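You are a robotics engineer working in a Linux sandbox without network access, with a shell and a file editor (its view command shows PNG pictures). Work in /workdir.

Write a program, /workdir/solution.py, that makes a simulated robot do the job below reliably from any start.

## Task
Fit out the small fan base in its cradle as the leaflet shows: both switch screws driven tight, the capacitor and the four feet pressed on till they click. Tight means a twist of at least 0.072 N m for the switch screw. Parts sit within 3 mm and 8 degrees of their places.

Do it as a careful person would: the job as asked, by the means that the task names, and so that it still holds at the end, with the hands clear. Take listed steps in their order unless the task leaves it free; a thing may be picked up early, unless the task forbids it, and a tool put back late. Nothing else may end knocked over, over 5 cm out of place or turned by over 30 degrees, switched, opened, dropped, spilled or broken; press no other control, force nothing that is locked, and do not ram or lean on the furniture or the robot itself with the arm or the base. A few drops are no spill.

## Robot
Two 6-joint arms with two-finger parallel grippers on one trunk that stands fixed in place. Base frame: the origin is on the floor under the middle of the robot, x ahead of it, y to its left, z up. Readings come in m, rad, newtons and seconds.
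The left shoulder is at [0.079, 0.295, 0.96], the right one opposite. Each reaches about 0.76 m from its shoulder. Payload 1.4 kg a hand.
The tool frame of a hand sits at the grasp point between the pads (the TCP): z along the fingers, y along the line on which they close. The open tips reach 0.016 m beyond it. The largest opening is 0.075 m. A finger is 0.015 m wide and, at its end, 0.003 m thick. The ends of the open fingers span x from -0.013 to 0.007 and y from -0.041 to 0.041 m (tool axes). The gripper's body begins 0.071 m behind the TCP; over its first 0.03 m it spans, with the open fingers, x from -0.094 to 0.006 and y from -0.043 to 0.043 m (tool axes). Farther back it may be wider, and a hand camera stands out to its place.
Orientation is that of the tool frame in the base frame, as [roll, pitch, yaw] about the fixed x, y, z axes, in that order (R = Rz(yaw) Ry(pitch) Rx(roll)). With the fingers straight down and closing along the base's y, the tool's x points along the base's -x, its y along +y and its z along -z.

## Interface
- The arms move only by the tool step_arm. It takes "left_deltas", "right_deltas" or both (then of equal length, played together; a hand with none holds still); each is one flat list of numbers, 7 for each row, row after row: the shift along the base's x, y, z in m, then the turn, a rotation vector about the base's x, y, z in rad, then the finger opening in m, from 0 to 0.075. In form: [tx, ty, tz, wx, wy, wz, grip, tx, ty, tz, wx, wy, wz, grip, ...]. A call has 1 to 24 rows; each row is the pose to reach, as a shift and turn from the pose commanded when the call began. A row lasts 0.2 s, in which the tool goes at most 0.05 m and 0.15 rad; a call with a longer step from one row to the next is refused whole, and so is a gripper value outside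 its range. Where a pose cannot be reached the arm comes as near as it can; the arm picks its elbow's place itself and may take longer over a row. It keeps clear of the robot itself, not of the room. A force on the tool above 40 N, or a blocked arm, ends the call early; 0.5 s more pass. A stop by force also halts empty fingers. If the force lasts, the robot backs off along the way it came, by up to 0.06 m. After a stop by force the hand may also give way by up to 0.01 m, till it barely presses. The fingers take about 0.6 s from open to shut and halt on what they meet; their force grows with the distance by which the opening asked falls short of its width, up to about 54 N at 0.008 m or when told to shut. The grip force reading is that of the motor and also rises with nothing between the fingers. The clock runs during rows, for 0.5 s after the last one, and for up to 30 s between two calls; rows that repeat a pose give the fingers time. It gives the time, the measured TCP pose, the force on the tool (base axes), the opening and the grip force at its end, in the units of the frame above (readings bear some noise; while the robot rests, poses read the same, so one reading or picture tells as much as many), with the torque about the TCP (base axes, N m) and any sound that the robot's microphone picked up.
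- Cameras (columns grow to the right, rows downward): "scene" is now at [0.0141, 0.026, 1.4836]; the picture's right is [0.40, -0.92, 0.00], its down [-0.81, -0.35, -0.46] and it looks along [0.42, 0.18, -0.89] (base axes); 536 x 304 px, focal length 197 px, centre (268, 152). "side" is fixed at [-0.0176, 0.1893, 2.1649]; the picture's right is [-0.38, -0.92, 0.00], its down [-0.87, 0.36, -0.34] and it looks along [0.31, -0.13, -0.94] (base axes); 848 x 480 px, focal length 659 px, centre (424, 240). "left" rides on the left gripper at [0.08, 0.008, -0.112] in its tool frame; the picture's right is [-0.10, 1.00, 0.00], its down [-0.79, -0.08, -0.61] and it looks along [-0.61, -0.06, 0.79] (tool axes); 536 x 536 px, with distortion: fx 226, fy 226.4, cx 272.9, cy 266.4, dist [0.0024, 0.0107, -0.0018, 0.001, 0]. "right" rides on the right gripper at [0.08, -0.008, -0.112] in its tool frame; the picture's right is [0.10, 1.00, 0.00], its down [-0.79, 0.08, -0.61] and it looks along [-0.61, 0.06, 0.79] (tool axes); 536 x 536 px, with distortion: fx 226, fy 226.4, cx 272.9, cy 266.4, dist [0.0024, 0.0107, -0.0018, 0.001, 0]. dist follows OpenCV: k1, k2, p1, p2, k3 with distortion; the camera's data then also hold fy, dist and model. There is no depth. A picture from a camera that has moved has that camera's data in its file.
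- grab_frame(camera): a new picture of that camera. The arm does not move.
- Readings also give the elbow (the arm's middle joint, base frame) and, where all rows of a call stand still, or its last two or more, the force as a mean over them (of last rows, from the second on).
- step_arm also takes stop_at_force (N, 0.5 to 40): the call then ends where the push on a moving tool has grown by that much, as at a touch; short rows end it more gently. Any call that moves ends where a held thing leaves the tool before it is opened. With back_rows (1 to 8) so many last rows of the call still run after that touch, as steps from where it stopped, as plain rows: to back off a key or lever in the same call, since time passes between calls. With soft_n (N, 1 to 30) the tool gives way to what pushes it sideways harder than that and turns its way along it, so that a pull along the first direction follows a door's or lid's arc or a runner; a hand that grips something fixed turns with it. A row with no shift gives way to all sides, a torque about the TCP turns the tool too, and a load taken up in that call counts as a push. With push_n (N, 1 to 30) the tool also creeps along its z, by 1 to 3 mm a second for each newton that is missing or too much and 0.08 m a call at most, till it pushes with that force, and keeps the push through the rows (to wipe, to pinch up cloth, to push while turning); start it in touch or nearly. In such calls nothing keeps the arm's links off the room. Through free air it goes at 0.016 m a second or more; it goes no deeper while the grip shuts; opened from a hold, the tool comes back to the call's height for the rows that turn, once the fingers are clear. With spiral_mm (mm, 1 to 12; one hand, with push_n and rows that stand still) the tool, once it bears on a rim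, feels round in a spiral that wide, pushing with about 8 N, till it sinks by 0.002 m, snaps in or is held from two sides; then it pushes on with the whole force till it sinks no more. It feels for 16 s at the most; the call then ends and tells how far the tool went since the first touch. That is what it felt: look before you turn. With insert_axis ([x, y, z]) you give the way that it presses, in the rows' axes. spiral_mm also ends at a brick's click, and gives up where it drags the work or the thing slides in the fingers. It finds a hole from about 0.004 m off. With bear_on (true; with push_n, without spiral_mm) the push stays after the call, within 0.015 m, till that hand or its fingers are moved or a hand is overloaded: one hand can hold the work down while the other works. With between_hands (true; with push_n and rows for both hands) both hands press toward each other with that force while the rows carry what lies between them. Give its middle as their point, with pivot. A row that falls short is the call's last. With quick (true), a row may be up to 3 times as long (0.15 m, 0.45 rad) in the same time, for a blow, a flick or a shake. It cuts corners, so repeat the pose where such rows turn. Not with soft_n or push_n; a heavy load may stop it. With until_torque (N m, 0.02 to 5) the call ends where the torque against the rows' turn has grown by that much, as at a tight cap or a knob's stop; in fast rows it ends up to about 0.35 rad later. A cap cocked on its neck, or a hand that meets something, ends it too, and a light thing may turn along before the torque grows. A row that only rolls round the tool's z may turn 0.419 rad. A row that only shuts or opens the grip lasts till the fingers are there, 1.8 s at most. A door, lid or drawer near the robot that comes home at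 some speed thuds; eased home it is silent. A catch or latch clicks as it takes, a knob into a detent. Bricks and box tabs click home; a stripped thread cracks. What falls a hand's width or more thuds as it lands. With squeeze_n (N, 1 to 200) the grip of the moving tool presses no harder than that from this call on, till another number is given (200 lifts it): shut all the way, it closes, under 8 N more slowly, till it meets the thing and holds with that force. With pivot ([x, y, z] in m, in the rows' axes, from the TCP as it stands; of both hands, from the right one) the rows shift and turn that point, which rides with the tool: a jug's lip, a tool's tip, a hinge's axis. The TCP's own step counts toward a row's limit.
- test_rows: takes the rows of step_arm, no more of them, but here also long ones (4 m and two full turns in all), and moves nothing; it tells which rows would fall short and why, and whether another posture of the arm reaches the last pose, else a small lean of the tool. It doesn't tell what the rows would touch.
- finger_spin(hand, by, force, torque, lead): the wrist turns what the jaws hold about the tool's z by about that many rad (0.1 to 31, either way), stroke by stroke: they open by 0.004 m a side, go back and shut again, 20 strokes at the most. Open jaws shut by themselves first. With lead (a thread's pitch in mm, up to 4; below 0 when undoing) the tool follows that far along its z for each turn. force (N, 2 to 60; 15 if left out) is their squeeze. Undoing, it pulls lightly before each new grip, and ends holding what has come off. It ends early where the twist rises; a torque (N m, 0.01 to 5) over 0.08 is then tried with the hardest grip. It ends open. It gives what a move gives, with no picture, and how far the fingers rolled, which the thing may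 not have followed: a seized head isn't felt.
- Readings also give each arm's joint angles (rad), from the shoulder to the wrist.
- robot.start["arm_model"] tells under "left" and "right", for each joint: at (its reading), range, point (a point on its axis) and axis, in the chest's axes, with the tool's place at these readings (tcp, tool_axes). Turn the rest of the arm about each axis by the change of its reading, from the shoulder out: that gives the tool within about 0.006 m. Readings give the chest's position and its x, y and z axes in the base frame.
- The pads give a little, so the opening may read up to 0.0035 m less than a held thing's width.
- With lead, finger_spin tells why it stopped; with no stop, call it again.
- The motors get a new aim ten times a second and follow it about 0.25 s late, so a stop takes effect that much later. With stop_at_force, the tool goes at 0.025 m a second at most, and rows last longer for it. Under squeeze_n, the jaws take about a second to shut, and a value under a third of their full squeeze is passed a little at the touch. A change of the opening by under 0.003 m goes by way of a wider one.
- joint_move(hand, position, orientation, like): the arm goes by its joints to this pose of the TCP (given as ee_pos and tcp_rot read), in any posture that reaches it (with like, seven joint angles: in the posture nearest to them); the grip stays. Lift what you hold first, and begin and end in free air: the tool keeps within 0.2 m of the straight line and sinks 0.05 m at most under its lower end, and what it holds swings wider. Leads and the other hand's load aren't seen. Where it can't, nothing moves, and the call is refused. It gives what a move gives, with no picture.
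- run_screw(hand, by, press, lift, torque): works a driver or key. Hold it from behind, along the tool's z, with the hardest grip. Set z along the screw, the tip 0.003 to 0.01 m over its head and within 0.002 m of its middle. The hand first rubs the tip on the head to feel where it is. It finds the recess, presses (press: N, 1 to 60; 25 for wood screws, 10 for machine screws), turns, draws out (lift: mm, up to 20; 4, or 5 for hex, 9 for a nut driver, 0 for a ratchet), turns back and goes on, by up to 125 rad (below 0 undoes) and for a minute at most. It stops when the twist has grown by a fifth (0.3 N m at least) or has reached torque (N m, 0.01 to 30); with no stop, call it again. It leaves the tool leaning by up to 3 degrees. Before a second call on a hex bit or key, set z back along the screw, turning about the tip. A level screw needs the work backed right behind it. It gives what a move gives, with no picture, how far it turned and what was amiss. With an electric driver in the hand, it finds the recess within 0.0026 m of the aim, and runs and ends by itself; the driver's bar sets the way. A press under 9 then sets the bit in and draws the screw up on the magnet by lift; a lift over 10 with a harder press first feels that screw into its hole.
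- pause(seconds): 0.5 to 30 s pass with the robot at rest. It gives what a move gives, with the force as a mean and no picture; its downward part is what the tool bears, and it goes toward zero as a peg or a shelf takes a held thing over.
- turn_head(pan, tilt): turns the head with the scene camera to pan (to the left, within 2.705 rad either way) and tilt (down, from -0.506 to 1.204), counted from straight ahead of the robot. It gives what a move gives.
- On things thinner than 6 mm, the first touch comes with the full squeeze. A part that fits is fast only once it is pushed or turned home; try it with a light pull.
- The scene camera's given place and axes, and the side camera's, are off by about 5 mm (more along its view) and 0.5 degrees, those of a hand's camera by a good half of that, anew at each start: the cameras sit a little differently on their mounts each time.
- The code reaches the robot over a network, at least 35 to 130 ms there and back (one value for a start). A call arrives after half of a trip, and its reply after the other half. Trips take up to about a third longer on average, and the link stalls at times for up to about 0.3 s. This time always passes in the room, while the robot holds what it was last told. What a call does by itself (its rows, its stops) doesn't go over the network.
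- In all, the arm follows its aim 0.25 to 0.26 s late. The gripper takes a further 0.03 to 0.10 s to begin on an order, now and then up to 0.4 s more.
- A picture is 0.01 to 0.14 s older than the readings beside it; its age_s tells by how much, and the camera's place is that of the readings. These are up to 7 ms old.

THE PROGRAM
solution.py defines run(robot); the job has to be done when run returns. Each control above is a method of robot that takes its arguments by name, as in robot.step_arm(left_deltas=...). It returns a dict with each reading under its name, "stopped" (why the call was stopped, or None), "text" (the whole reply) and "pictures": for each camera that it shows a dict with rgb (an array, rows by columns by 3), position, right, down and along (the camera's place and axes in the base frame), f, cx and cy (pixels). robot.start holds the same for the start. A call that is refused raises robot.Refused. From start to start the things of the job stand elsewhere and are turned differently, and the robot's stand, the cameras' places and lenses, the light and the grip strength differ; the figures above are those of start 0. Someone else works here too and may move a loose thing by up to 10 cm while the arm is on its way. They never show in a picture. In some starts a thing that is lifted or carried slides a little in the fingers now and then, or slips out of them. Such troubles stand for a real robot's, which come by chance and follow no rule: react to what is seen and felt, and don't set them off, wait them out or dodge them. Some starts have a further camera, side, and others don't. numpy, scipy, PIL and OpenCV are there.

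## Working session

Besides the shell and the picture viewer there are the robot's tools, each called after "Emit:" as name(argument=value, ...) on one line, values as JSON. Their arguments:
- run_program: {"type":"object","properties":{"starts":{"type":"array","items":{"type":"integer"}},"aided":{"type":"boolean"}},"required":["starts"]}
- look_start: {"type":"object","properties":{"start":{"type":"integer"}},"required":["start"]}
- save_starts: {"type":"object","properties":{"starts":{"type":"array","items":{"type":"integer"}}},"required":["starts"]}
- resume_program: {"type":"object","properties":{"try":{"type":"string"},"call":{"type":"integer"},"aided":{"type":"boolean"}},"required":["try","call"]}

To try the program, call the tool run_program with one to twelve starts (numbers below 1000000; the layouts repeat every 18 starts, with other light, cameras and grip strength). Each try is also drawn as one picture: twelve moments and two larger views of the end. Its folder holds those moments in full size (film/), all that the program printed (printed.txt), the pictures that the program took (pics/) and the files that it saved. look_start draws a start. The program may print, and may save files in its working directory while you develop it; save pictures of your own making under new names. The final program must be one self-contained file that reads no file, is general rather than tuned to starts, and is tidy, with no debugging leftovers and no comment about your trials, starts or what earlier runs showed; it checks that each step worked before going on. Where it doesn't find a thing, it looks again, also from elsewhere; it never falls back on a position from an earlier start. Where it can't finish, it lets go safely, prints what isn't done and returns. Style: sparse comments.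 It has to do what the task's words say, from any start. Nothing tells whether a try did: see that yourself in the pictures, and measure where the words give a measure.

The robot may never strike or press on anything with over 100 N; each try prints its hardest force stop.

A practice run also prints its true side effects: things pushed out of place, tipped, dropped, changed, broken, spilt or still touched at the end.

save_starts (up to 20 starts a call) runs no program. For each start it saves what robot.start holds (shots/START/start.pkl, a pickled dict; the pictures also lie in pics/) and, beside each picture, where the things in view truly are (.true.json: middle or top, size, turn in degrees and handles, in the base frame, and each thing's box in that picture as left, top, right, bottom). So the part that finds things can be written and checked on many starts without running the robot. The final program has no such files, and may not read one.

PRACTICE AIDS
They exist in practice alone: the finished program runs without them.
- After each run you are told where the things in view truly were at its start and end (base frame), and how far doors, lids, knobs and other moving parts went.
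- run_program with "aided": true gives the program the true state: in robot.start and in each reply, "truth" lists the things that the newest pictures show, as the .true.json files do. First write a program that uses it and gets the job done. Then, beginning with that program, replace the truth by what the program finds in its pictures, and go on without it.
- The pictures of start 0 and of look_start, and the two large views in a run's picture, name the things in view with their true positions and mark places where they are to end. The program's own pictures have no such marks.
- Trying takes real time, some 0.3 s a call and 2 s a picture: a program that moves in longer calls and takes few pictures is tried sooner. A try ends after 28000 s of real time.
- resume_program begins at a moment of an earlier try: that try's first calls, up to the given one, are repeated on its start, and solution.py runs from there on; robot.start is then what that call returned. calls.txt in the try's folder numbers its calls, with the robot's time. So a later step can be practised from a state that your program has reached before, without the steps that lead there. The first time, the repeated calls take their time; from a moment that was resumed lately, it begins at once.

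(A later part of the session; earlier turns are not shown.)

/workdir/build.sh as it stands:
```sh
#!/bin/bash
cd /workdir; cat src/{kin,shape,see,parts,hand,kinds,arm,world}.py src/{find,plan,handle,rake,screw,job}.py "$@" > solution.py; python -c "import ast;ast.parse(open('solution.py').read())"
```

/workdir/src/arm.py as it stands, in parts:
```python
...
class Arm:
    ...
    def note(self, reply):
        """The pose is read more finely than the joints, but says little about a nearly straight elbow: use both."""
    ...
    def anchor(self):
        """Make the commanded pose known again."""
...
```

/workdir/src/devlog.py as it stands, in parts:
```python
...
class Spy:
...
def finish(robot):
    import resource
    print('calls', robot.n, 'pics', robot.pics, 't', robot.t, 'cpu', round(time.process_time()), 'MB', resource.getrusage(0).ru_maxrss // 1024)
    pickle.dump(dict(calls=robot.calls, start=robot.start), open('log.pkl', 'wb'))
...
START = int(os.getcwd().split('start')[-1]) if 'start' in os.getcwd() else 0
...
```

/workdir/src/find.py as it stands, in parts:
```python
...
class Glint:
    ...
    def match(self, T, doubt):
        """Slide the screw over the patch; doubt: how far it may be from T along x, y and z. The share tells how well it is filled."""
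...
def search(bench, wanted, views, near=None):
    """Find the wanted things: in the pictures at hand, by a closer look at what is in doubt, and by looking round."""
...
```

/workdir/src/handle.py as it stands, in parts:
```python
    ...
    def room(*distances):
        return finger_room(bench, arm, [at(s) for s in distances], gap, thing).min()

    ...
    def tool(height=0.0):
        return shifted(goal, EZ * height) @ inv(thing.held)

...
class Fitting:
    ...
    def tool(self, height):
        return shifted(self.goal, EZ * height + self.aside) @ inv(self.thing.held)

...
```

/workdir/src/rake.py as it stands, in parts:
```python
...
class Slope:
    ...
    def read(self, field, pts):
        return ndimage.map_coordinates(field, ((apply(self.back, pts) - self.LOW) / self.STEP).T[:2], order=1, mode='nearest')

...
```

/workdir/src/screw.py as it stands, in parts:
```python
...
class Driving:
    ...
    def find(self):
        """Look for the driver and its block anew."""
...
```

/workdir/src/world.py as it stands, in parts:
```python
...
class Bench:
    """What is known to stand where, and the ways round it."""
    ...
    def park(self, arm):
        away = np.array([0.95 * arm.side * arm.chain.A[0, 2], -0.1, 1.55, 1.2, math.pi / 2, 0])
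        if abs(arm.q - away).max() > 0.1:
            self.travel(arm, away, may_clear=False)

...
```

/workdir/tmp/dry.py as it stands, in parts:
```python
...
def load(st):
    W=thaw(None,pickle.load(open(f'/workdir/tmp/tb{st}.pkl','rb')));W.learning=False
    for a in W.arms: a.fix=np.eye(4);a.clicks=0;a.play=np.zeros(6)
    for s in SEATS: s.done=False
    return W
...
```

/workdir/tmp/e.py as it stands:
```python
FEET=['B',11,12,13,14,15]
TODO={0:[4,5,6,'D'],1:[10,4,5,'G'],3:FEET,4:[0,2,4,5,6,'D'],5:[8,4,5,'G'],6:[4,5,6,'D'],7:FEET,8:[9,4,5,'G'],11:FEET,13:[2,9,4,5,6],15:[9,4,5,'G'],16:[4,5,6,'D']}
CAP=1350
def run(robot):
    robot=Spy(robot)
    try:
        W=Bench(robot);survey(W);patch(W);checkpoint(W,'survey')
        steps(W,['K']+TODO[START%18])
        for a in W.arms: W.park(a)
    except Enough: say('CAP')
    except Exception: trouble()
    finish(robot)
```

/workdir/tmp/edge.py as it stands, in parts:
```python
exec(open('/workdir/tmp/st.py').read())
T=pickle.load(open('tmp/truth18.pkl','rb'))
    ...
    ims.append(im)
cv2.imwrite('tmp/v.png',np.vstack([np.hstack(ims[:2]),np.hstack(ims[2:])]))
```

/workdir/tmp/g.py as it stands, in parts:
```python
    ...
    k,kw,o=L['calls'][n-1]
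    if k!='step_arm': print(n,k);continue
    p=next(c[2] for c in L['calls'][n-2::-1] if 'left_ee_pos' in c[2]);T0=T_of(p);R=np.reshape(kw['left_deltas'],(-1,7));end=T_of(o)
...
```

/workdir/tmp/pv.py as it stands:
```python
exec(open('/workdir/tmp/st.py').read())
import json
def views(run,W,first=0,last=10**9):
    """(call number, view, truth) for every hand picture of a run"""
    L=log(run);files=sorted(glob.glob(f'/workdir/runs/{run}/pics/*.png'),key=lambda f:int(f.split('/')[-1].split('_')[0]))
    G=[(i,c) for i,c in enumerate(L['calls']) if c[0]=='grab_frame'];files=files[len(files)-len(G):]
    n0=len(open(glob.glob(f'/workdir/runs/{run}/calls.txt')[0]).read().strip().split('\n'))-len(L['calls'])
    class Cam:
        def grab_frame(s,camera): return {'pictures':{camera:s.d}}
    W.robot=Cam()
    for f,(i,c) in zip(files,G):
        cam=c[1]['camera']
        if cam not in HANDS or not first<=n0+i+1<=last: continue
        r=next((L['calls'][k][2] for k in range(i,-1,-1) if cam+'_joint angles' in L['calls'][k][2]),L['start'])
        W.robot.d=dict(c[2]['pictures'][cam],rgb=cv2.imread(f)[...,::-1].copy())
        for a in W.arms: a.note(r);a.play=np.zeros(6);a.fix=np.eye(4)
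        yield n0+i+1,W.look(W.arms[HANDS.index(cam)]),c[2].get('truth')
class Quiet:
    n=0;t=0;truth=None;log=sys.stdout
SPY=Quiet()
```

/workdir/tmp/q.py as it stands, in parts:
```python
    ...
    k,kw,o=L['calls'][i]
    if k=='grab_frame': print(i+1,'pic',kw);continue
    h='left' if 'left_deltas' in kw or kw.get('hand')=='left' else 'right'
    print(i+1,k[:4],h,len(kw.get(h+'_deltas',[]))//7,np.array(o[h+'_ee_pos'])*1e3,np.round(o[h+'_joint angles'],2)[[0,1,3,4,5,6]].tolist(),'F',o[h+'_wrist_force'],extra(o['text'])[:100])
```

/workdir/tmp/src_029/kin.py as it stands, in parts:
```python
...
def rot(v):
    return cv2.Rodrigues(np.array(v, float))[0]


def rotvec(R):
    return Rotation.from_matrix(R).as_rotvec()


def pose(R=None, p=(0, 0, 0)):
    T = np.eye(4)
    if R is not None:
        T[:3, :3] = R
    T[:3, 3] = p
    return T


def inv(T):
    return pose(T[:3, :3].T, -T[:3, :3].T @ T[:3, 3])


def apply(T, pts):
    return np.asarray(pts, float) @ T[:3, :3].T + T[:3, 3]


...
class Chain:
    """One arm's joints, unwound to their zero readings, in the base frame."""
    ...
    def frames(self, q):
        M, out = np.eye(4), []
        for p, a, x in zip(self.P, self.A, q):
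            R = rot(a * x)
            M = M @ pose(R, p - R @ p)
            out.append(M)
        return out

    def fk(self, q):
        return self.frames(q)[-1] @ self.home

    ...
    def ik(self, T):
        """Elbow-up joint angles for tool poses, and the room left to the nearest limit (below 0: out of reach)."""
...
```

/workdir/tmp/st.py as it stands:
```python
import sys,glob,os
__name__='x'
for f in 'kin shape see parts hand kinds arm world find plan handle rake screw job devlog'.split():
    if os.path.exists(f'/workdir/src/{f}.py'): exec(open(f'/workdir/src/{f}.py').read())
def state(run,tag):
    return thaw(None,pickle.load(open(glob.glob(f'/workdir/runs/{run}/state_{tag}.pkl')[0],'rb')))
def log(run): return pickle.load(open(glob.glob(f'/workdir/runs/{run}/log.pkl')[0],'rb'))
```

```bash
cd /workdir && cat > tmp/short.py <<'E'
exec(open('/workdir/tmp/st.py').read())
import re,collections
K=collections.Counter();rows=[]
for f in sorted(glob.glob('runs/0[23]*_start*/log.pkl')):
    try: L=pickle.load(open(f,'rb'))
    except Exception: continue
    last=-9
    for i,(k,kw,o) in enumerate(L['calls']):
        if k!='step_arm': continue
        for l in o['text'].split('\n'):
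            if re.match(r'(left|right) ',l) and 'joints allow' not in l:
                key=re.sub(r'[-\d.]+','#',l);key=re.sub(r'(row #[ ,;]*)+','row ',key)[:150];K[key]+=1
                h=l.split()[0]
                if i-last>12: print(f[5:17],i+1,h[0],np.round(o[h+'_joint angles'],2)[[0,1,3,4,5,6]].tolist(),np.round(o[h+'_ee_pos'],2).tolist(),l[l.find('(')+1:][:90])
                last=i
for k,n in K.most_common(): print(n,k)
E
python tmp/short.py | tail -70
```

```text
027_start32/ 179 l [1.11, 0.43, 2.22, 0.37, 1.76, -1.8] [0.28, 0.03, 0.79] row 2: the arm would meet the robot's body; short by 0.018 m and 0.035 rad)
027_start9/l 43 l [-0.04, 0.85, 0.8, 0.91, 1.69, -1.16] [0.64, 0.38, 0.97] row 17: the arm would meet the other arm; short by 0.029 m and 0.087 rad)
029_start36/ 225 l [0.56, 1.35, 0.32, 0.8, 1.74, -1.68] [0.67, -0.0, 0.87] row 3: the arm is stretched; short by 0.011 m and 0.035 rad)
029_start39/ 53 l [-0.1, 0.61, 0.98, 1.25, 1.56, -1.33] [0.53, 0.39, 1.0] row 18: the arm would meet the other arm; short by 0.021 m and 0.087 rad)
029_start39/ 869 l [0.87, 0.39, 2.12, 0.36, 1.95, 0.83] [0.31, 0.05, 0.8] row 21: the arm would meet the robot's body; short by 0.011 m and 0.017 rad)
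029_start43/ 93 r [0.36, 1.57, 0.3, 0.2, 1.25, -0.62] [0.73, -0.02, 0.8] row 3: the arm is stretched; short by 0.01 m and 0.017 rad)
029_start43/ 121 r [0.41, 1.56, 0.25, 0.19, 1.75, 0.72] [0.74, -0.0, 0.83] row 3: the arm is stretched; short by 0.029 m and 0.052 rad)
029_start49/ 723 l [0.36, 1.36, 0.35, 0.56, 1.32, -1.97] [0.74, 0.04, 0.89] row 1: the arm is stretched; short by 0.024 m and 0.052 rad)
029_start49/ 846 r [-0.07, 1.08, 0.35, 1.27, 1.46, 1.2] [0.64, -0.28, 0.96] row 14: the arm can't take that pose from this posture; short by 0.023 m and 0.035 rad)
030_start76/ 343 l [0.82, 0.87, 0.92, 1.43, 1.57, 1.71] [0.34, -0.07, 0.9] row 13: the arm would meet the other arm; short by 0.019 m and 0.035 rad)
031_start93/ 123 r [0.41, 0.77, 1.58, 0.78, 1.26, 1.43] [0.41, -0.05, 0.8] row 16: the arm would meet the other arm; short by 0.041 m and 0.052 rad)
032_start119 114 l [0.96, 0.42, 2.08, 0.36, 1.92, 0.78] [0.29, 0.02, 0.8] row 14: the arm would meet the robot's body; short by 0.005 m and 0.0 rad)
032_start119 223 l [1.2, 0.81, 1.25, 1.31, 2.47, 1.78] [0.31, -0.05, 0.87] row 19: the arm would meet the robot's body; short by 0.01 m and 0.017 rad)
032_start119 729 r [1.01, 0.38, 2.06, 0.31, 1.98, 0.95] [0.29, 0.01, 0.82] row 9: the arm would meet the robot's body; short by 0.027 m and 0.017 rad)
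23 left hand out of reach, approached as far as the arm can: row (row : the arm would meet the other arm; short by # m and # rad)
7 left hand out of reach, approached as far as the arm can: row (row : the arm would meet the robot's body; short by # m and # rad)
2 left hand out of reach, approached as far as the arm can: row (row : the arm is stretched; short by # m and # rad)
2 right hand out of reach, approached as far as the arm can: row (row : the arm is stretched; short by # m and # rad)
2 right hand out of reach, approached as far as the arm can: row (row : the arm would meet the robot's body; short by # m and # rad)
1 right hand out of reach, approached as far as the arm can: row (row : the arm can't take that pose from this posture; short by # m and # rad)
1 right hand out of reach, approached as far as the arm can: row (row : the arm would meet the other arm; short by # m and # rad)
```

```bash
cd /workdir && sed -n '/^186 /,/EXC/p' runs/032_start114/log.txt | cut -c1-150 | head -14; cat > tmp/pics.py <<'E'
exec(open('/workdir/tmp/st.py').read())
run=sys.argv[1];want=[int(a) for a in sys.argv[2:]]
L=log(run);files=sorted(glob.glob(f'/workdir/runs/{run}/pics/*.png'),key=lambda f:int(f.split('/')[-1].split('_')[0]))
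G=[i+1 for i,c in enumerate(L['calls']) if c[0]=='grab_frame'];files=files[len(files)-len(G):]
ims=[]
for w in want:
    k=min(range(len(G)),key=lambda k:abs(G[k]-w));im=cv2.imread(files[k])[::-1,::-1].copy();cv2.putText(im,str(G[k]),(5,20),0,0.7,(0,0,255),2);ims.append(im)
while len(ims)%3 and len(ims)>3: ims.append(ims[0]*0)
cv2.imwrite('tmp/v.png',np.vstack([np.hstack(ims[k:k+3]) for k in range(0,len(ims),3)]))
E
python tmp/pics.py 032_start114 172 186 188
```

```text
186 333s confirm switch share 0.31 presence 0.74 base 0.00 [ 3.9 -0.9  0.4]
186 333s search [] missing ['switch']
190 344s search [] missing ['switch']
192 346s search [] missing ['switch']
194 348s search [] missing ['switch']
196 350s search [] missing ['switch']
198 351s search [] missing ['switch']
201 358s search [] missing ['switch']
204 367s search [] missing ['switch']
207 375s search [] missing ['switch']
209 378s search [] missing ['switch']
211 380s search [] missing ['switch']
213 382s search [] missing ['switch']
215 384s search [] missing ['switch']
```

View /workdir/tmp/v.png

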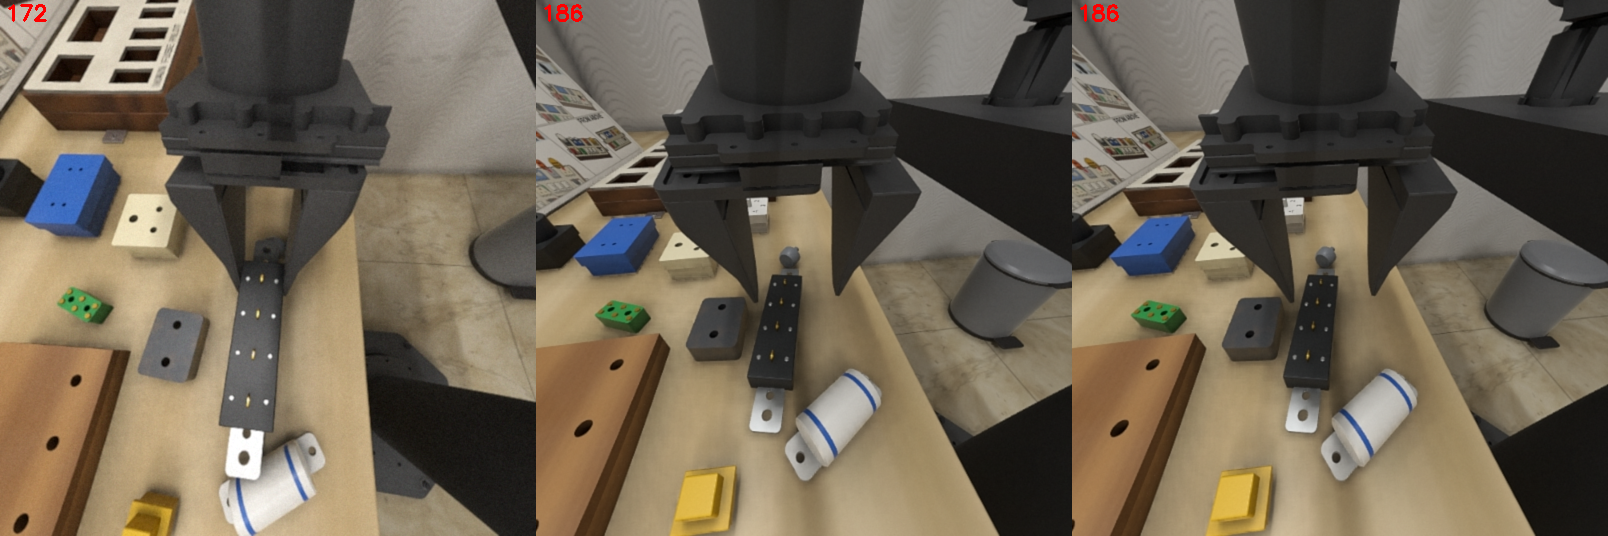

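```bash
cd /workdir && for s in 123 124; do sed -n '/ stroke /,/EXC/p' runs/032_start$s/log.txt | grep -vE "draw|over |CHECK" | sed -E 's/ +/ /g' | cut -c1-170 | head -14; done; grep -n "draw" runs/032_start123/log.txt | tail -1 | cut -c1-200; grep -n "draw" runs/032_start124/log.txt | tail -1 | cut -c1-200
```

```text
54 112s stroke weight left cost -3.8 [-74.8 50. 0. 0. 0. 0.6 -44.5] ['weight']
54 112s move switch left cost 3.4 tilt 12 0 0.0 
56 124s confirm switch share 0.94 presence 0.98 base 0.73 [-0.24 0.12 0.99]
62 129s take switch left q2 1.89 slack 24 room 11 off 0.6 n 1 [-0.9 -0.1 -0.3 -8.1 1.8 -4.2] gap 26.7 of 27.3 share 0.95 base 0.00
64 131s gauge share 0.94 n 196 base 0.93 [ 0. 0.3 -0.1 11.7 -4.7 4. ]
72 143s set down [-2.4 1. 2. ] [0.34 0.1 0.75] [([0.342, 0.102, 0.751], -90.0, 0)]
74 145s confirm switch share 0.92 presence 0.99 base 0.00 [-2.5 0.9 0.6]
93 158s take switch left q2 1.55 slack 24 room 6 off 0.5 n 7 [ 0.4 0.3 0.4 5.8 -7.6 -0.8] gap 26.9 of 27.3 share 0.79 base 0.00
95 160s gauge share 0.75 n 198 base 0.00 [ 0.1 0.4 -0. 10.8 -1. -2.5]
95 160s stroke weight left cost -4.0 [-74.8 50. 0. 0. 0. 0.5 -44.5] ['weight']
112 174s down along 1 aside 1.0 z -0.6 base 0.00 [([0.685, 0.12, 0.749], -80.0, 0)] [([0.676, 0.155, 0.809], -79.0, 89), ([0.495, -0.193, 0.748], -154.0, 0), ([0.344, -0.
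119 189s search [] missing ['weight']
122 197s search [] missing ['weight']
124 199s search [] missing ['weight']
56 118s stroke screw right cost -4.9 [-89.7 50. 165. 0. 0.3 0.2 -55.2] ['screw']
59 134s confirm switch share 0.94 presence 0.98 base 0.91 [ 0.08 -0.04 0.48]
67 142s take switch right q2 1.91 slack 24 room 11 off 0.4 n 2 [ 0.6 -0. 0.1 2.6 6.1 -3.7] gap 26.9 of 27.3 share 0.88 base 0.85
69 143s gauge share 0.85 n 198 base 0.95 [ 0. -0.3 0. -9.4 0. 3.8]
69 143s stroke screw right cost -4.9 [-89.7 50. 165. 0. 0.3 0.2 -55.2] ['screw']
87 162s down along 1 aside 0.1 z -1.0 base 0.00 [([0.652, -0.011, 0.748], -101.0, 0)] [([0.651, -0.007, 0.809], -69.0, 89), ([0.297, 0.08, 0.748], -16.0, 0), ([0.652, -0.
94 177s search [] missing ['screw']
96 184s search [] missing ['screw']
101 198s search [] missing ['screw']
103 200s search [] missing ['screw']
107 212s search [] missing ['screw']
109 215s search [] missing ['screw']
113 226s search [] missing ['screw']
116 235s search [] missing ['screw']
23:118 187s  draw along 58 aside 0.9 z 0.2 base 0.00 [([0.699, 0.071, 0.749], -74.0, 0)] [([0.691, 0.101, 0.809], -91.0, 89), ([0.495, -0.193, 0.748], -154.0, 0), ([0.344, -0.045, 0.748], 35.0, 0)]
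18:93 175s  draw along 57 aside 2.4 z -0.8 base 0.04 [([0.639, -0.038, 0.743], -80.0, 78)] [([0.652, -0.063, 0.809], 1.0, 90), ([0.297, 0.08, 0.748], -16.0, 0), ([0.639, -0.038, 0.743], -80.0, 78)]
```

```bash
cd /workdir && python tmp/pics.py 032_start123 119 122 124 && cp tmp/v.png tmp/v1.png && python tmp/pics.py 032_start124 94 96 101 && python -c "
import cv2,numpy as np
cv2.imwrite('/workdir/tmp/v.png',np.vstack([cv2.imread('/workdir/tmp/v1.png'),cv2.imread('/workdir/tmp/v.png')]))"
```

```text
(no output)
```

View /workdir/tmp/v.png

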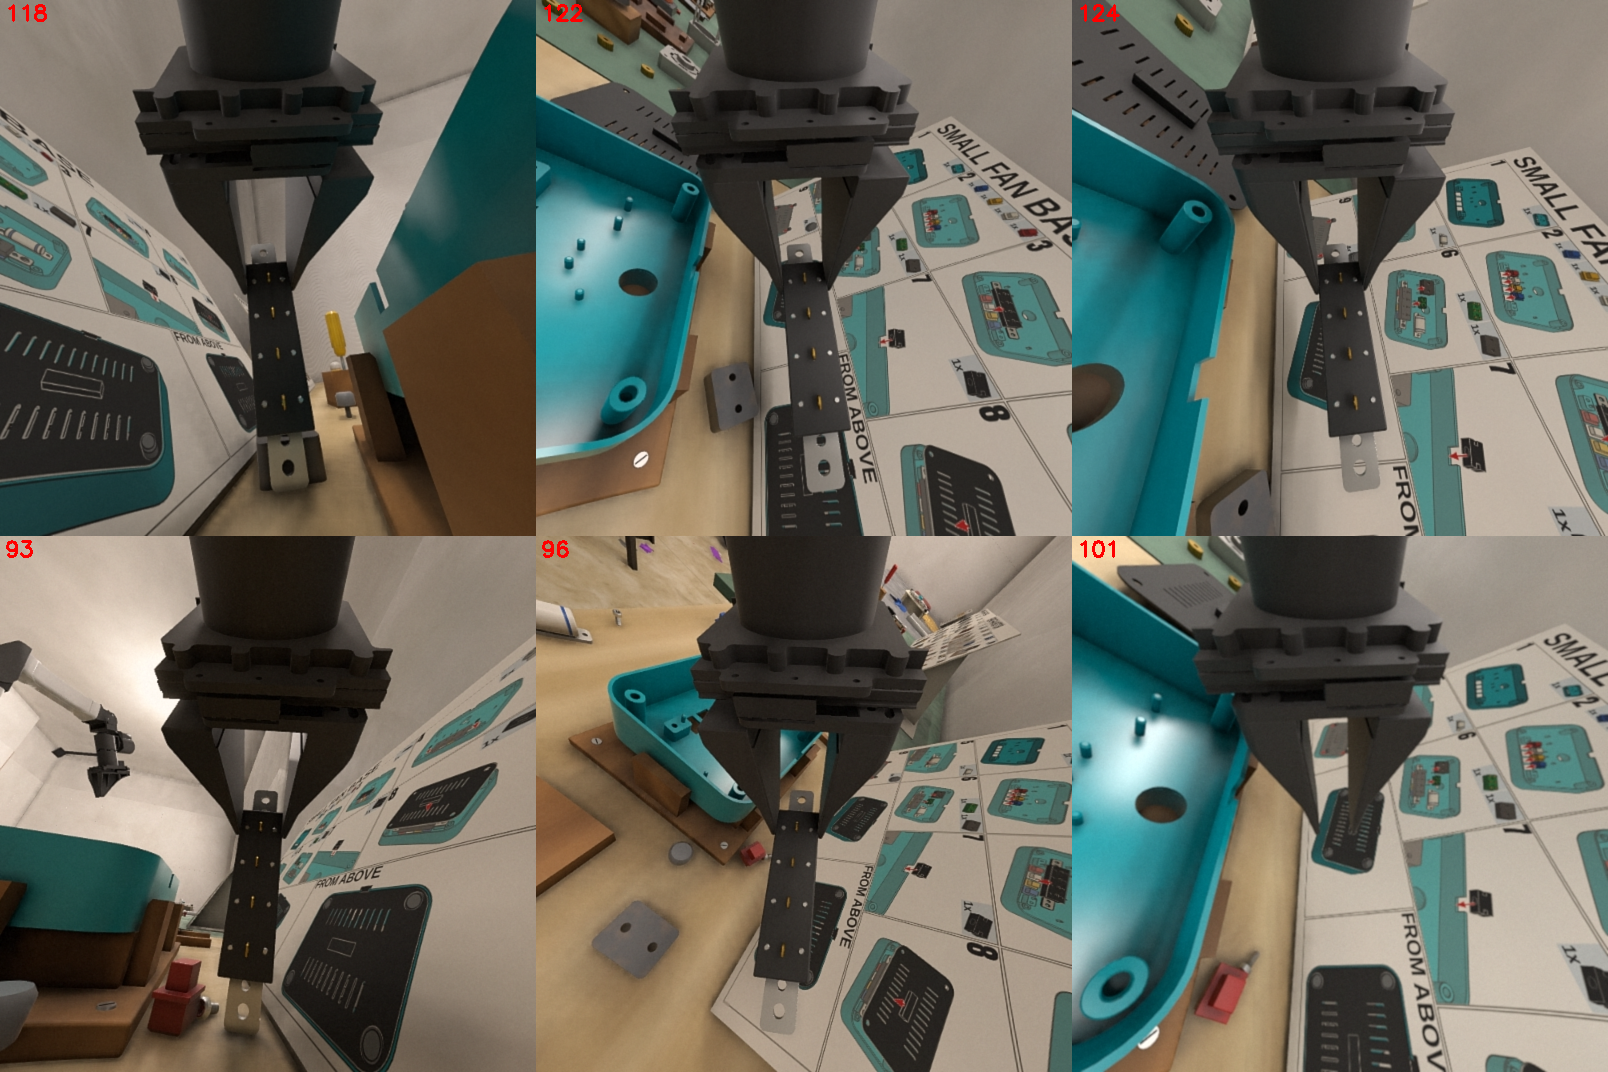

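```bash
cd /workdir && cat > tmp/rp.py <<'E'
exec(open('/workdir/tmp/pv.py').read())
W=state('032_start111','11');L=log('032_start111');a,r=W.arms
for k in (365,):
    for x in W.arms: x.note(L['calls'][k-1][2]);x.fix=np.eye(4)
def show(call):
    kw=L['calls'][call-1][1];rows=np.reshape(kw['left_deltas'],(-1,7));end=L['calls'][call-1][2]
    prev=L['calls'][call-2][2] if 'left_joint angles' in L['calls'][call-2][2] else L['calls'][call-3][2]
    a.note(prev);T0=a.chain.fk(a.q);out=[]
    for row in rows:
        T=pose(rot(row[3:6])@T0[:3,:3],T0[:3,3]+row[:3]);q=a.chain.ik(T)[0];a.grip=row[6]
        out.append((*np.round(apply(inv(W.base),a.tool(q)[:3,3])*1e3).astype(int).tolist(),round(q[2],2),int(W.room(a,a.tool(q),alone=True)[0]*1e3)))
    print(call,[tuple(map(float,o)) for o in out])
show(366);show(368)
E
python tmp/rp.py | sed 's/\.0//g'; cat src/hand.py; grep -n "^BASE\|^INSIDE\|def beyond_wall" -A3 src/parts.py | head -40
```

```text
366 [(-266, 418, 347, 1.53, 77), (-241, 421, 349, 1.48, 93), (-202, 413, 344, 1.42, 114), (-163, 400, 338, 1.35, 136), (-125, 383, 331, 1.29, 159), (-88, 361, 322, 1.23, 182), (-54, 334, 312, 1.16, 206), (-22, 303, 300, 1.1, 230), (6, 268, 288, 14, 253), (30, 230, 274, 0.98, 112), (50, 188, 259, 0.91, 90), (58, 166, 251, 0.89, 82), (65, 144, 244, 0.85, 68), (71, 121, 235, 0.83, 55), (76, 98, 227, 0.79, 42), (78, 74, 218, 0.77, 32), (80, 51, 210, 0.73, 31), (80, 27, 201, 0.71, 30), (80, 3, 192, 0.67, 24), (93, 0, 156, 0.62, 30), (104, -2, 120, 0.57, 9), (113, -3, 83, 0.51, -1), (118, -5, 46, 0.46, -6), (118, -5, 46, 0.46, -6)]
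368 [(105, 1, 68, 0.46, -3), (100, 5, 92, 0.46, 0), (91, 12, 128, 0.55, 15), (77, 14, 162, 0.64, 20), (61, 16, 194, 0.73, 33), (61, 42, 202, 0.76, 35), (61, 67, 209, 0.79, 41), (58, 90, 218, 0.82, 49), (54, 113, 226, 0.84, 58), (48, 135, 234, 0.88, 70), (43, 158, 242, 0.9, 84), (26, 200, 257, 0.96, 112), (5, 240, 271, 12, 248), (-20, 277, 284, 18, 232), (-49, 310, 295, 1.13, 209), (-81, 339, 306, 1.19, 186), (-115, 363, 315, 1.25, 163), (-151, 384, 323, 1.31, 141), (-188, 400, 330, 1.37, 119), (-227, 411, 336, 1.43, 99), (-265, 418, 340, 1.49, 81), (-303, 420, 343, 1.55, 67), (-303, 420, 343, 1.55, 67)]


# ---------------------------------------------------------------- the hand

DOWN = np.diag([-1.0, 1, -1])
# height along the tool, front and back edge of the pad, thickness
FINGER = np.array([[-70, 10, -94, 24], [-53, 9.3, -91, 21], [-46, 8.7, -69, 19], [-36, 7.7, -54.7, 15.9], [-6, 4.8, -23.5, 7],
                   [11, 6.3, -10.2, 3.4], [16, 5.75, -4.3, 2.5]])
PAD = np.array([[-36, 7.7, -41.9, 15.9], [-6, 4.8, -22.5, 7], *FINGER[-2:]])

CAMERA = Shape().prism(rect(36, 36), -28, 10, edges='').prism(rect(20, 90, 0, (0, 45)), -20, 45, edges='').done()
FOREARM = Shape().prism(disc(100, n=8), -50, 350, edges='').done()


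def finger_cut(level, y):
    z, front, back, thick = level
    cut = np.array([[front, 0], [front, thick], [back, min(thick, 4 if z > -40 else 13)], [back, 0]])
    return (cut + (0, abs(y)))[::1 if y > 0 else -1] * (1, 1 if y > 0 else -1)


def finger_outline(gap):
    s = Shape(1.5, -np.ones(3))
    for y in (-gap / 2 - 0.3, gap / 2 + 0.3):
        for a, b in zip(PAD, PAD[1:]):
            s.prism(finger_cut(a, y), a[0], b[0], finger_cut(b, y), edges='ST' if b[0] == 16 else 'S')
    return s.done()


@functools.lru_cache(None)
def hand_shape(gap):
    s = Shape(1.5).prism(rect(104, 100, 0, (-43, 0)), -210, -68, edges='')
    for y in (-gap / 2 - 1e-3, gap / 2 + 1e-3):
        for a, b in zip(FINGER, FINGER[1:]):
            s.prism(finger_cut(a, y), a[0], b[0], finger_cut(b, y), edges='')
    return s.done()


@functools.lru_cache(None)
def hand_balls(gap, side):
    """The hand as balls (x, y, z, radius) in the tool frame."""
    out = []
    for i, z in enumerate(np.r_[16:-14:-3, -14:-46:-4, -46:-54:-1.75, -60]):
        cut = finger_cut([z] + [np.interp(z, FINGER[:, 0], FINGER[:, k]) for k in (1, 2, 3)], gap / 2 + 1e-3)
        cut = [*cut[:3], cut[3], cut[1:3].mean(0)] if i % 3 == 0 else cut[2:] if -53 < z < -46 else cut[:3]
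        out += [(x, k * y, z, 0) for x, y in cut for k in (-1, 1)]
    out += [(x, y, -80, 10) for x in (-84, -58, -30, -2) for y in np.linspace(-1, 1, 5) * max(33, gap / 2 + 15)]
    out += [(-44, 0, -120, 36), (-44, 0, -160, 42), (-44, 0, -200, 45), (86, 8 * side, -120, 18)]
    out += [(x, x / 10 * side, -103 - x / 5, 8) for x in (15, 30, 45, 60)]
    return np.array(out, float) * MM


def pad_overlap(xz):
    """How far the points lie inside the pad's outline."""
    x, z = xz.T
    return np.min([16 - z, np.interp(z, PAD[:, 0], PAD[:, 1]) - x, (x - np.interp(z, PAD[:, 0], PAD[:, 2])) * 0.8, z + 14], 0)
27:def beyond_wall(pts):
28-    """How far outside the base's wall the points lie, seen from above."""
29-    corner = abs(pts[..., :2]) - (0.0504, 0.0754)
30-    return np.linalg.norm(corner.clip(0), axis=-1) + corner.max(-1).clip(None, 0) - 0.0233
--
116:BASE, CRADLE, SWITCH = base_shape(), cradle_shape(), switch_shape()
117:INSIDE = Shape().prism(rect(140, 190, 20), FLOOR, FLOOR + 20, edges='').done()
118-HOLES = Shape().prism(rect(21, 83, 0, (-34, 0)), FLOOR - 1, FLOOR, edges='').prism(disc(24, (44, 0)), FLOOR - 1, FLOOR, edges='').done()
119-DRIVER = turned(2, [(0, 1.2), (4, 5), (60, 5), (60, 13), (68, 18.5), (75, 19.5), (75, 23.4), (127.5, 23.4), (131.6, 15)], 16, (62, 140))
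120-TOOL_BLOCK = Shape(2).prism(rect(60, 60), 0, 46).mark(disc(7, n=10), 46).done()
```

```bash
cd /workdir && cp tmp/e.py tmp/e032.py && cat > tmp/e_body.py <<'E'
def run(robot):
    robot=Spy(robot)
    W=Bench(robot);rng=np.random.default_rng(START);out=[]
    for a in W.arms: a.anchor();W.park(a)
    a=W.arms[START%2];n=0
    while n<170:
        q=np.r_[0,rng.uniform(0,1.3),rng.uniform(0.6,2.55),rng.uniform(-0.6,1.5),rng.uniform(0.8,2.4),rng.uniform(-2,2)]
        T=a.chain.fk(q)
        if not(0.75<T[2,3]<1.1 and T[2,2]<-0.35): continue
        n+=1;rows=[];Q=[]
        for q0 in np.arange(0.3,1.46,0.05):
            q[0]=q0;T=a.chain.fk(q);Q.append(q.copy())
            rows.append(np.r_[T[:3,3]-a.sent[:3,3],rotvec(T[:3,:3]@a.sent[:3,:3].T),0.04])
        try: out.append((a.name,np.array(Q),robot.test_rows(**{a.name+'_deltas':np.ravel(rows).tolist()})['text']))
        except robot.Refused as e: out.append((a.name,np.array(Q),'REF '+str(e)))
    pickle.dump(out,open('body.pkl','wb'));print(out[0][2][:700]);print(out[1][2][:700]);finish(robot)
E
./build.sh src/devlog.py tmp/e_body.py
```

```text
(no output)
```

Emit:
run_program(starts=[126,127], aided=true)

```text
start 126: the program ran to its end; ended at 30 s after 174 calls; force stops 0; side effects: none; picture: runs/033_start126/film.png
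truly, at the start (base frame, m): red piano key middle [0.424, 0.286, 0.753], turned 80.0 degrees; white piano key middle [0.444, 0.33, 0.753], turned -173.0 degrees; yellow piano key middle [0.444, -0.005, 0.753], turned 131.0 degrees; blue piano key middle [0.397, 0.219, 0.753], turned 142.0 degrees; piano switch middle [0.426, 0.114, 0.751], turned -80.0 degrees; ballast weight middle [0.42, -0.194, 0.749], turned -70.0 degrees; terminal block middle [0.381, -0.06, 0.747], turned 44.0 degrees; cord grommet middle [0.408, 0.442, 0.748], turned 180.0 degrees; vented base plate middle [0.572, 0.422, 0.758], turned -69.0 degrees; switch screw middle [0.642, 0.002, 0.748], turned -19.0 degrees; run capacitor middle [0.36, 0.036, 0.753], turned -83.0 degrees; push-in foot middle [0.652, -0.081, 0.752], turned 26.0 degrees; push-in foot middle [0.405, -0.139, 0.752], turned 92.0 degrees; push-in foot middle [0.445, -0.14, 0.752], turned 106.0 degrees; push-in foot middle [0.45, -0.088, 0.752], turned 71.0 degrees; rocker switch middle [0.42, -0.468, 0.755], turned -95.0 degrees
truly, at the end (base frame, m): red piano key middle [0.424, 0.286, 0.753], turned 80.0 degrees; white piano key middle [0.444, 0.33, 0.753], turned -173.0 degrees; yellow piano key middle [0.444, -0.005, 0.753], turned 131.0 degrees; blue piano key middle [0.397, 0.219, 0.753], turned 142.0 degrees; piano switch middle [0.426, 0.114, 0.751], turned -80.0 degrees; ballast weight middle [0.42, -0.194, 0.749], turned -70.0 degrees; terminal block middle [0.381, -0.06, 0.747], turned 44.0 degrees; cord grommet middle [0.408, 0.442, 0.748], turned 180.0 degrees; vented base plate middle [0.572, 0.422, 0.758], turned -69.0 degrees; run capacitor middle [0.36, 0.036, 0.753], turned -83.0 degrees; push-in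 foot middle [0.652, -0.081, 0.752], turned 26.0 degrees; push-in foot middle [0.405, -0.139, 0.752], turned 92.0 degrees; push-in foot middle [0.445, -0.14, 0.752], turned 106.0 degrees; push-in foot middle [0.45, -0.088, 0.752], turned 71.0 degrees; motor rotor middle [0.44, 0.67, 0.805], turned -90.0 degrees; brass thumb nut middle [0.405, 0.575, 0.745], turned -95.0 degrees
left hand would fall short: row 6 (row 6: the arm would meet the robot's body; short by 0.006 m and 4.468 rad; another posture of the arm reaches the last pose)
left hand would fall short: row 10, 15, 16, 17, 18, 19, 20, 21, 22, 23, 24 (row 10: the arm would meet the robot's body; short by 0.005 m and 3.892 rad; no clear posture reaches the last pose from here; it does with the tool turned by [-0.314, 0.349, 0.227] rad about the base axes)
calls 174 pics 0 t 7.5 cpu 2 MB 99

start 127: the program ran to its end; ended at 27 s after 174 calls; force stops 0; side effects: none; picture: runs/033_start127/film.png
truly, at the start (base frame, m): red piano key middle [0.413, 0.35, 0.753], turned 64.0 degrees; white piano key middle [0.422, 0.197, 0.753], turned 118.0 degrees; yellow piano key middle [0.571, 0.272, 0.753], turned -116.0 degrees; blue piano key middle [0.363, 0.134, 0.753], turned -63.0 degrees; piano switch middle [0.394, 0.075, 0.751], turned -174.0 degrees; ballast weight middle [0.379, -0.046, 0.749], turned -136.0 degrees; terminal block middle [0.522, -0.189, 0.747], turned 178.0 degrees; cord grommet middle [0.661, 0.269, 0.748], turned 14.0 degrees; vented base plate middle [0.546, 0.43, 0.757], turned 102.0 degrees; switch screw middle [0.432, -0.037, 0.748], turned -21.0 degrees; switch screw middle [0.357, -0.161, 0.748], turned -177.0 degrees; run capacitor middle [0.651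, -0.05, 0.753], turned -106.0 degrees; push-in foot middle [0.376, 0.289, 0.752], turned 122.0 degrees; push-in foot middle [0.425, -0.131, 0.752], turned 118.0 degrees; push-in foot middle [0.433, -0.201, 0.752], turned 71.0 degrees; push-in foot middle [0.453, 0.018, 0.752], turned -120.0 degrees
truly, at the end (base frame, m): red piano key middle [0.413, 0.35, 0.753], turned 64.0 degrees; white piano key middle [0.422, 0.197, 0.753], turned 118.0 degrees; yellow piano key middle [0.571, 0.272, 0.753], turned -116.0 degrees; blue piano key middle [0.363, 0.134, 0.753], turned -63.0 degrees; piano switch middle [0.394, 0.075, 0.751], turned -174.0 degrees; ballast weight middle [0.379, -0.046, 0.749], turned -136.0 degrees; terminal block middle [0.522, -0.189, 0.747], turned 178.0 degrees; cord grommet middle [0.661, 0.269, 0.748], turned 14.0 degrees; vented base plate middle [0.546, 0.43, 0.757], turned 102.0 degrees; switch screw middle [0.432, -0.037, 0.748], turned -21.0 degrees; run capacitor middle [0.651, -0.05, 0.753], turned -106.0 degrees; push-in foot middle [0.376, 0.289, 0.752], turned 122.0 degrees; push-in foot middle [0.425, -0.131, 0.752], turned 118.0 degrees; push-in foot middle [0.433, -0.201, 0.752], turned 71.0 degrees; push-in foot middle [0.453, 0.018, 0.752], turned -120.0 degrees; motor rotor middle [0.44, 0.67, 0.805], turned -90.0 degrees
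right hand would fall short: row 19, 20, 21, 22, 23, 24 (row 19: the arm would meet the robot's body; short by 0.017 m and 0.052 rad; no clear posture reaches the last pose from here)
every row is in reach
calls 174 pics 0 t 7.3 cpu 3 MB 99
```

```bash
cd /workdir && cat > tmp/body.py <<'E'
exec(open('/workdir/tmp/st.py').read())
import re
D=[]
for s in (126,127):
    L=log(f'033_start{s}')
    for name,Q,text in pickle.load(open(f'runs/033_start{s}/body.pkl','rb')):
        c=Chain(L['start'],name)
        m=re.search(r'short: row ([\d, ]+) \((.*)',text)
        if text.startswith('every'): D.append((c,Q,24));continue
        if not m or 'body' not in m.group(2): continue
        rows=[int(x) for x in m.group(1).split(',')];rad=float(re.search(r'and ([\d.]+) rad',text).group(1))
        if rad<0.2 and rows==list(range(rows[0],25)) and rows[0]>1: D.append((c,Q,rows[0]-1))
print(len(D),sum(k<24 for _,_,k in D))
def pts(c,q):
    F=c.frames(q);T=F[-1]@c.home
    P=np.array([apply(F[1],c.P[2]),apply(F[2],c.P[3]),apply(F[4],c.wrist),apply(T,(0.08,0,-0.112)),apply(T,(-0.044,0,-0.09)),T[:3,3]])
    return P*(1,c.side,1)
for c,Q,k in sorted([d for d in D if d[2]<24],key=lambda d:d[2])[::3]:
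    print(np.round(Q[k],2).tolist(),(pts(c,Q[k])[:4]*1e3).astype(int).tolist())
pickle.dump([(np.array([pts(c,q) for q in Q]),Q,k) for c,Q,k in D],open('tmp/bodyD.pkl','wb'))
E
python tmp/body.py
```

```text
216 140
[0.35, 0.09, 2.37, 0.89, 1.24, -0.59] [[101, 284, 1222], [289, 216, 1069], [274, 221, 997], [181, 305, 947]]
[0.5, 0.28, 2.23, 1.07, 1.19, -1.31] [[140, 255, 1214], [310, 163, 1052], [283, 177, 985], [267, 291, 912]]
[0.55, 0.56, 1.98, 1.39, 1.06, -0.26] [[195, 216, 1184], [357, 117, 1017], [312, 145, 964], [203, 213, 1004]]
[0.65, 0.82, 1.88, 0.96, 0.84, 1.12] [[230, 170, 1139], [356, 74, 943], [327, 96, 879], [230, 20, 935]]
[0.7, 0.43, 2.37, 0.62, 1.5, 0.55] [[159, 216, 1200], [265, 126, 989], [250, 139, 918], [117, 161, 900]]
[0.75, 0.31, 2.54, -0.11, 1.02, -1.21] [[133, 231, 1211], [226, 144, 993], [248, 124, 925], [298, 174, 810]]
[0.75, 0.63, 2.12, 0.9, 1.47, 0.64] [[188, 180, 1173], [298, 78, 970], [271, 102, 905], [137, 119, 913]]
[0.8, 0.06, 2.47, 0.42, 2.25, 1.37] [[84, 274, 1223], [217, 137, 1058], [227, 127, 985], [183, 87, 864]]
[0.85, 0.17, 2.43, 0.65, 1.85, 1.23] [[102, 251, 1220], [219, 118, 1041], [214, 124, 967], [107, 98, 888]]
[0.9, 0.47, 2.21, 0.34, 1.24, -1.24] [[147, 190, 1195], [247, 63, 1001], [252, 56, 927], [307, 138, 834]]
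[0.9, 0.26, 2.51, 0.28, 1.8, -0.03] [[114, 231, 1215], [204, 117, 1008], [208, 112, 934], [147, 215, 871]]
[0.95, 1.04, 1.48, 1.46, 2.17, 1.72] [[203, 98, 1093], [315, -57, 930], [283, -12, 880], [184, 5, 790]]
[1.05, 0.32, 2.19, 0.29, 1.42, -0.14] [[110, 211, 1210], [207, 42, 1049], [220, 20, 980], [179, 108, 885]]
[1.05, 0.91, 1.42, 0.92, 1.15, 1.17] [[174, 101, 1121], [282, -88, 995], [278, -80, 921], [144, -101, 924]]
[1.05, 0.72, 1.52, 0.82, 0.81, 0.39] [[156, 132, 1159], [270, -67, 1055], [273, -73, 981], [155, -9, 964]]
[1.05, 0.57, 1.95, 0.07, 1.79, 0.95] [[140, 159, 1182], [236, -7, 1018], [255, -40, 955], [169, -64, 854]]
[1.1, 0.92, 1.61, 0.01, 0.89, 1.15] [[164, 95, 1120], [250, -74, 953], [269, -111, 893], [134, -114, 887]]
[1.1, 0.5, 2.05, 0.4, 1.57, -0.43] [[126, 169, 1191], [211, 2, 1022], [217, -10, 949], [218, 102, 873]]
[1.1, 0.6, 2.01, 0.3, 1.35, -0.39] [[137, 148, 1177], [216, -8, 996], [224, -23, 924], [210, 78, 836]]
[1.15, 1.0, 1.25, 0.02, 0.91, 0.49] [[158, 79, 1102], [252, -129, 995], [275, -181, 948], [176, -154, 860]]
[1.15, 0.73, 1.53, 0.38, 1.04, -0.09] [[139, 121, 1157], [233, -86, 1049], [247, -119, 984], [197, -50, 878]]
[1.15, 0.18, 2.33, 0.33, 1.8, -0.64] [[87, 238, 1219], [166, 62, 1057], [175, 42, 986], [217, 154, 923]]
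[1.15, 0.66, 1.46, 1.01, 1.26, 0.28] [[133, 134, 1169], [232, -84, 1092], [232, -85, 1018], [138, 2, 976]]
[1.15, 1.07, 1.21, 1.11, 1.35, 1.46] [[162, 70, 1086], [254, -134, 971], [247, -118, 900], [118, -153, 878]]
[1.15, 1.1, 1.06, 0.44, 1.39, 1.0] [[164, 67, 1080], [261, -149, 994], [276, -184, 931], [157, -194, 867]]
[1.2, 0.87, 1.64, -0.5, 1.69, 0.84] [[140, 93, 1130], [210, -85, 968], [234, -148, 936], [163, -200, 833]]
[1.2, 1.19, 0.95, 1.39, 1.48, 1.22] [[156, 52, 1057], [242, -169, 975], [232, -143, 907], [99, -133, 882]]
[1.2, 0.36, 2.46, 0.18, 2.2, -0.81] [[101, 194, 1206], [150, 68, 993], [153, 58, 920], [220, 176, 916]]
[1.2, 0.96, 1.21, 0.99, 1.62, -0.68] [[145, 80, 1111], [231, -139, 1022], [230, -138, 948], [270, -18, 900]]
[1.2, 0.65, 1.78, 0.33, 2.33, 0.72] [[124, 133, 1170], [199, -59, 1025], [209, -85, 957], [171, -47, 833]]
[1.25, 0.24, 1.99, 0.72, 1.3, -0.09] [[86, 220, 1216], [158, 2, 1113], [163, -10, 1040], [124, 93, 962]]
[1.25, 1.25, 0.77, 0.17, 0.86, -0.4] [[145, 43, 1043], [223, -190, 991], [242, -248, 948], [241, -241, 813]]
[1.25, 0.37, 2.35, -0.58, 1.78, 1.75] [[96, 190, 1206], [145, 42, 1008], [165, -16, 968], [86, -124, 945]]
[1.25, 0.84, 1.5, 0.77, 1.9, -0.78] [[128, 94, 1135], [197, -112, 1008], [197, -114, 934], [265, 0, 908]]
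[1.3, 0.58, 1.96, -0.26, 1.69, 1.44] [[103, 141, 1181], [154, -39, 1013], [169, -93, 965], [69, -164, 908]]
[1.3, 0.7, 1.39, 0.52, 1.24, 1.83] [[110, 117, 1162], [175, -116, 1094], [185, -152, 1030], [68, -220, 1035]]
[1.3, 0.74, 1.33, 0.5, 1.45, 1.62] [[113, 108, 1154], [178, -126, 1088], [189, -164, 1026], [71, -224, 996]]
[1.3, 0.91, 1.21, 0.31, 1.41, -0.32] [[121, 80, 1122], [185, -151, 1046], [198, -198, 990], [213, -141, 867]]
[1.3, 0.72, 1.78, 0.83, 2.23, 0.28] [[111, 113, 1158], [164, -74, 998], [160, -61, 925], [131, 64, 885]]
[1.35, 0.57, 1.62, 0.67, 1.87, -0.08] [[95, 142, 1182], [146, -86, 1090], [151, -107, 1019], [153, 0, 937]]
[1.35, 0.51, 1.74, 0.18, 1.13, 0.96] [[92, 153, 1189], [142, -68, 1082], [153, -115, 1026], [30, -92, 974]]
[1.35, 0.86, 1.27, 0.13, 2.0, 1.19] [[108, 84, 1131], [160, -148, 1051], [173, -204, 1004], [103, -267, 907]]
[1.4, 0.29, 1.75, 0.98, 1.18, 1.0] [[76, 206, 1213], [117, -35, 1156], [119, -44, 1082], [-7, 0, 1064]]
[1.4, 1.02, 1.33, 0.6, 2.32, -0.84] [[101, 58, 1098], [138, -155, 969], [140, -169, 896], [229, -67, 902]]
[1.4, 0.7, 1.45, 0.38, 1.62, -0.87] [[92, 113, 1162], [132, -121, 1078], [139, -163, 1018], [230, -111, 931]]
[1.45, 0.35, 1.94, 0.31, 1.16, 0.97] [[73, 190, 1208], [100, -31, 1092], [104, -69, 1029], [-16, -28, 985]]
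[1.45, 0.09, 1.83, 0.29, 0.92, 0.97] [[65, 256, 1222], [95, 7, 1193], [102, -51, 1149], [-17, -7, 1105]]
```

```bash
cd /workdir && cat > tmp/body2.py <<'E'
exec(open('/workdir/tmp/st.py').read())
from scipy.optimize import least_squares
L=log('033_start126');c=Chain(L['start'],'left');L2=log('033_start127');c2=Chain(L2['start'],'right')
import re
D=[]
for s,ch in ((126,c),(127,c2)):
    for name,Q,text in pickle.load(open(f'runs/033_start{s}/body.pkl','rb')):
        m=re.search(r'short: row ([\d, ]+) \((.*)',text)
        if text.startswith('every'): D.append((ch,Q,24));continue
        if not m or 'body' not in m.group(2): continue
        rows=[int(x) for x in m.group(1).split(',')];rad=float(re.search(r'and ([\d.]+) rad',text).group(1))
        if rad<0.2 and rows==list(range(rows[0],25)) and rows[0]>1: D.append((ch,Q,rows[0]-1))
def pts(c,q):
    F=c.frames(q);T=F[-1]@c.home;e,w=apply(F[1],c.P[2]),apply(F[2],c.P[3])
    return np.array([e,e*2/3+w/3,e/3+w*2/3,w,apply(F[4],c.wrist),apply(T,(0.08,0,-0.112)),apply(T,(-0.044,0,-0.09)),T[:3,3]])*(1,c.side,1)
Bd=np.array([pts(ch,(Q[k]+Q[k-1])/2) for ch,Q,k in D if k<24]);Fr=np.array([pts(ch,Q[j]) for ch,Q,k in D for j in range(k-1,-1,-3)]);Hit=np.array([pts(ch,Q[j]) for ch,Q,k in D for j in range(k,24,3)])
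def box(P,x,y,z,z0=-9):
    d=np.stack([P[...,0]-x,abs(P[...,1])-y,np.maximum(P[...,2]-z,z0-P[...,2])],-1);return np.linalg.norm(d.clip(0),axis=-1)+d.max(-1).clip(None,0)
def dist(P,p,all=False):
    d=np.stack([box(P,p[0],p[1],9),box(P,p[2],0.35,p[3],p[4])],-1)-np.r_[p[5],p[6],p[6],p[7],p[8],p[9],p[10],p[11]][:,None]
    return d if all else d.min((-1,-2))
p0=np.array([0.05,0.06,0.1,0.95,0.85,0.07,0.06,0.06,0.06,0.06,0.08,0.05])
best=None
rng=np.random.default_rng(0)
for t in range(25):
    r=least_squares(lambda p:np.r_[dist(Bd,p),np.minimum(0,dist(Fr,p)),np.maximum(0,dist(Hit,p)),(p-p0)*0.05],p0+rng.normal(0,0.025,12)*(t>0),loss='soft_l1',f_scale=0.01)
    if best is None or r.cost<best.cost: best=r
p=best.x;print(np.round(p*1e3).tolist(),best.cost)
d=dist(Bd,p);print(np.percentile(d*1e3,[0,5,25,50,75,95,100]).round().tolist(),'free wrong',np.mean(dist(Fr,p)<0),'hit wrong',np.mean(dist(Hit,p)>0))
import collections;print(collections.Counter(map(int,dist(Bd,p,True).reshape(len(Bd),-1).argmin(1))))
for q,ch in (([1.11,0.43,2.22,0.37,1.76,-1.8],c),([0.87,0.39,2.12,0.36,1.95,0.83],c),([0.96,0.42,2.08,0.36,1.92,0.78],c),([1.2,0.81,1.25,1.31,2.47,1.78],c),([1.01,0.38,2.06,0.31,1.98,0.95],c2)): print(round(dist(pts(ch,np.array(q)),p)*1e3),end=' ')
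E
python tmp/body2.py
```

```text
[172.0, -26.0, 190.0, 884.0, 766.0, 77.0, 32.0, 37.0, 6.0, -8.0, 36.0, -0.0] 0.008544971513010452
[-30.0, -16.0, -6.0, 1.0, 6.0, 17.0, 29.0] free wrong 0.06120996441281139 hit wrong 0.1575178997613365
Counter({15: 55, 13: 31, 11: 24, 2: 8, 6: 8, 0: 7, 4: 5, 12: 1, 7: 1})
-13 6 -8 5 2 
```

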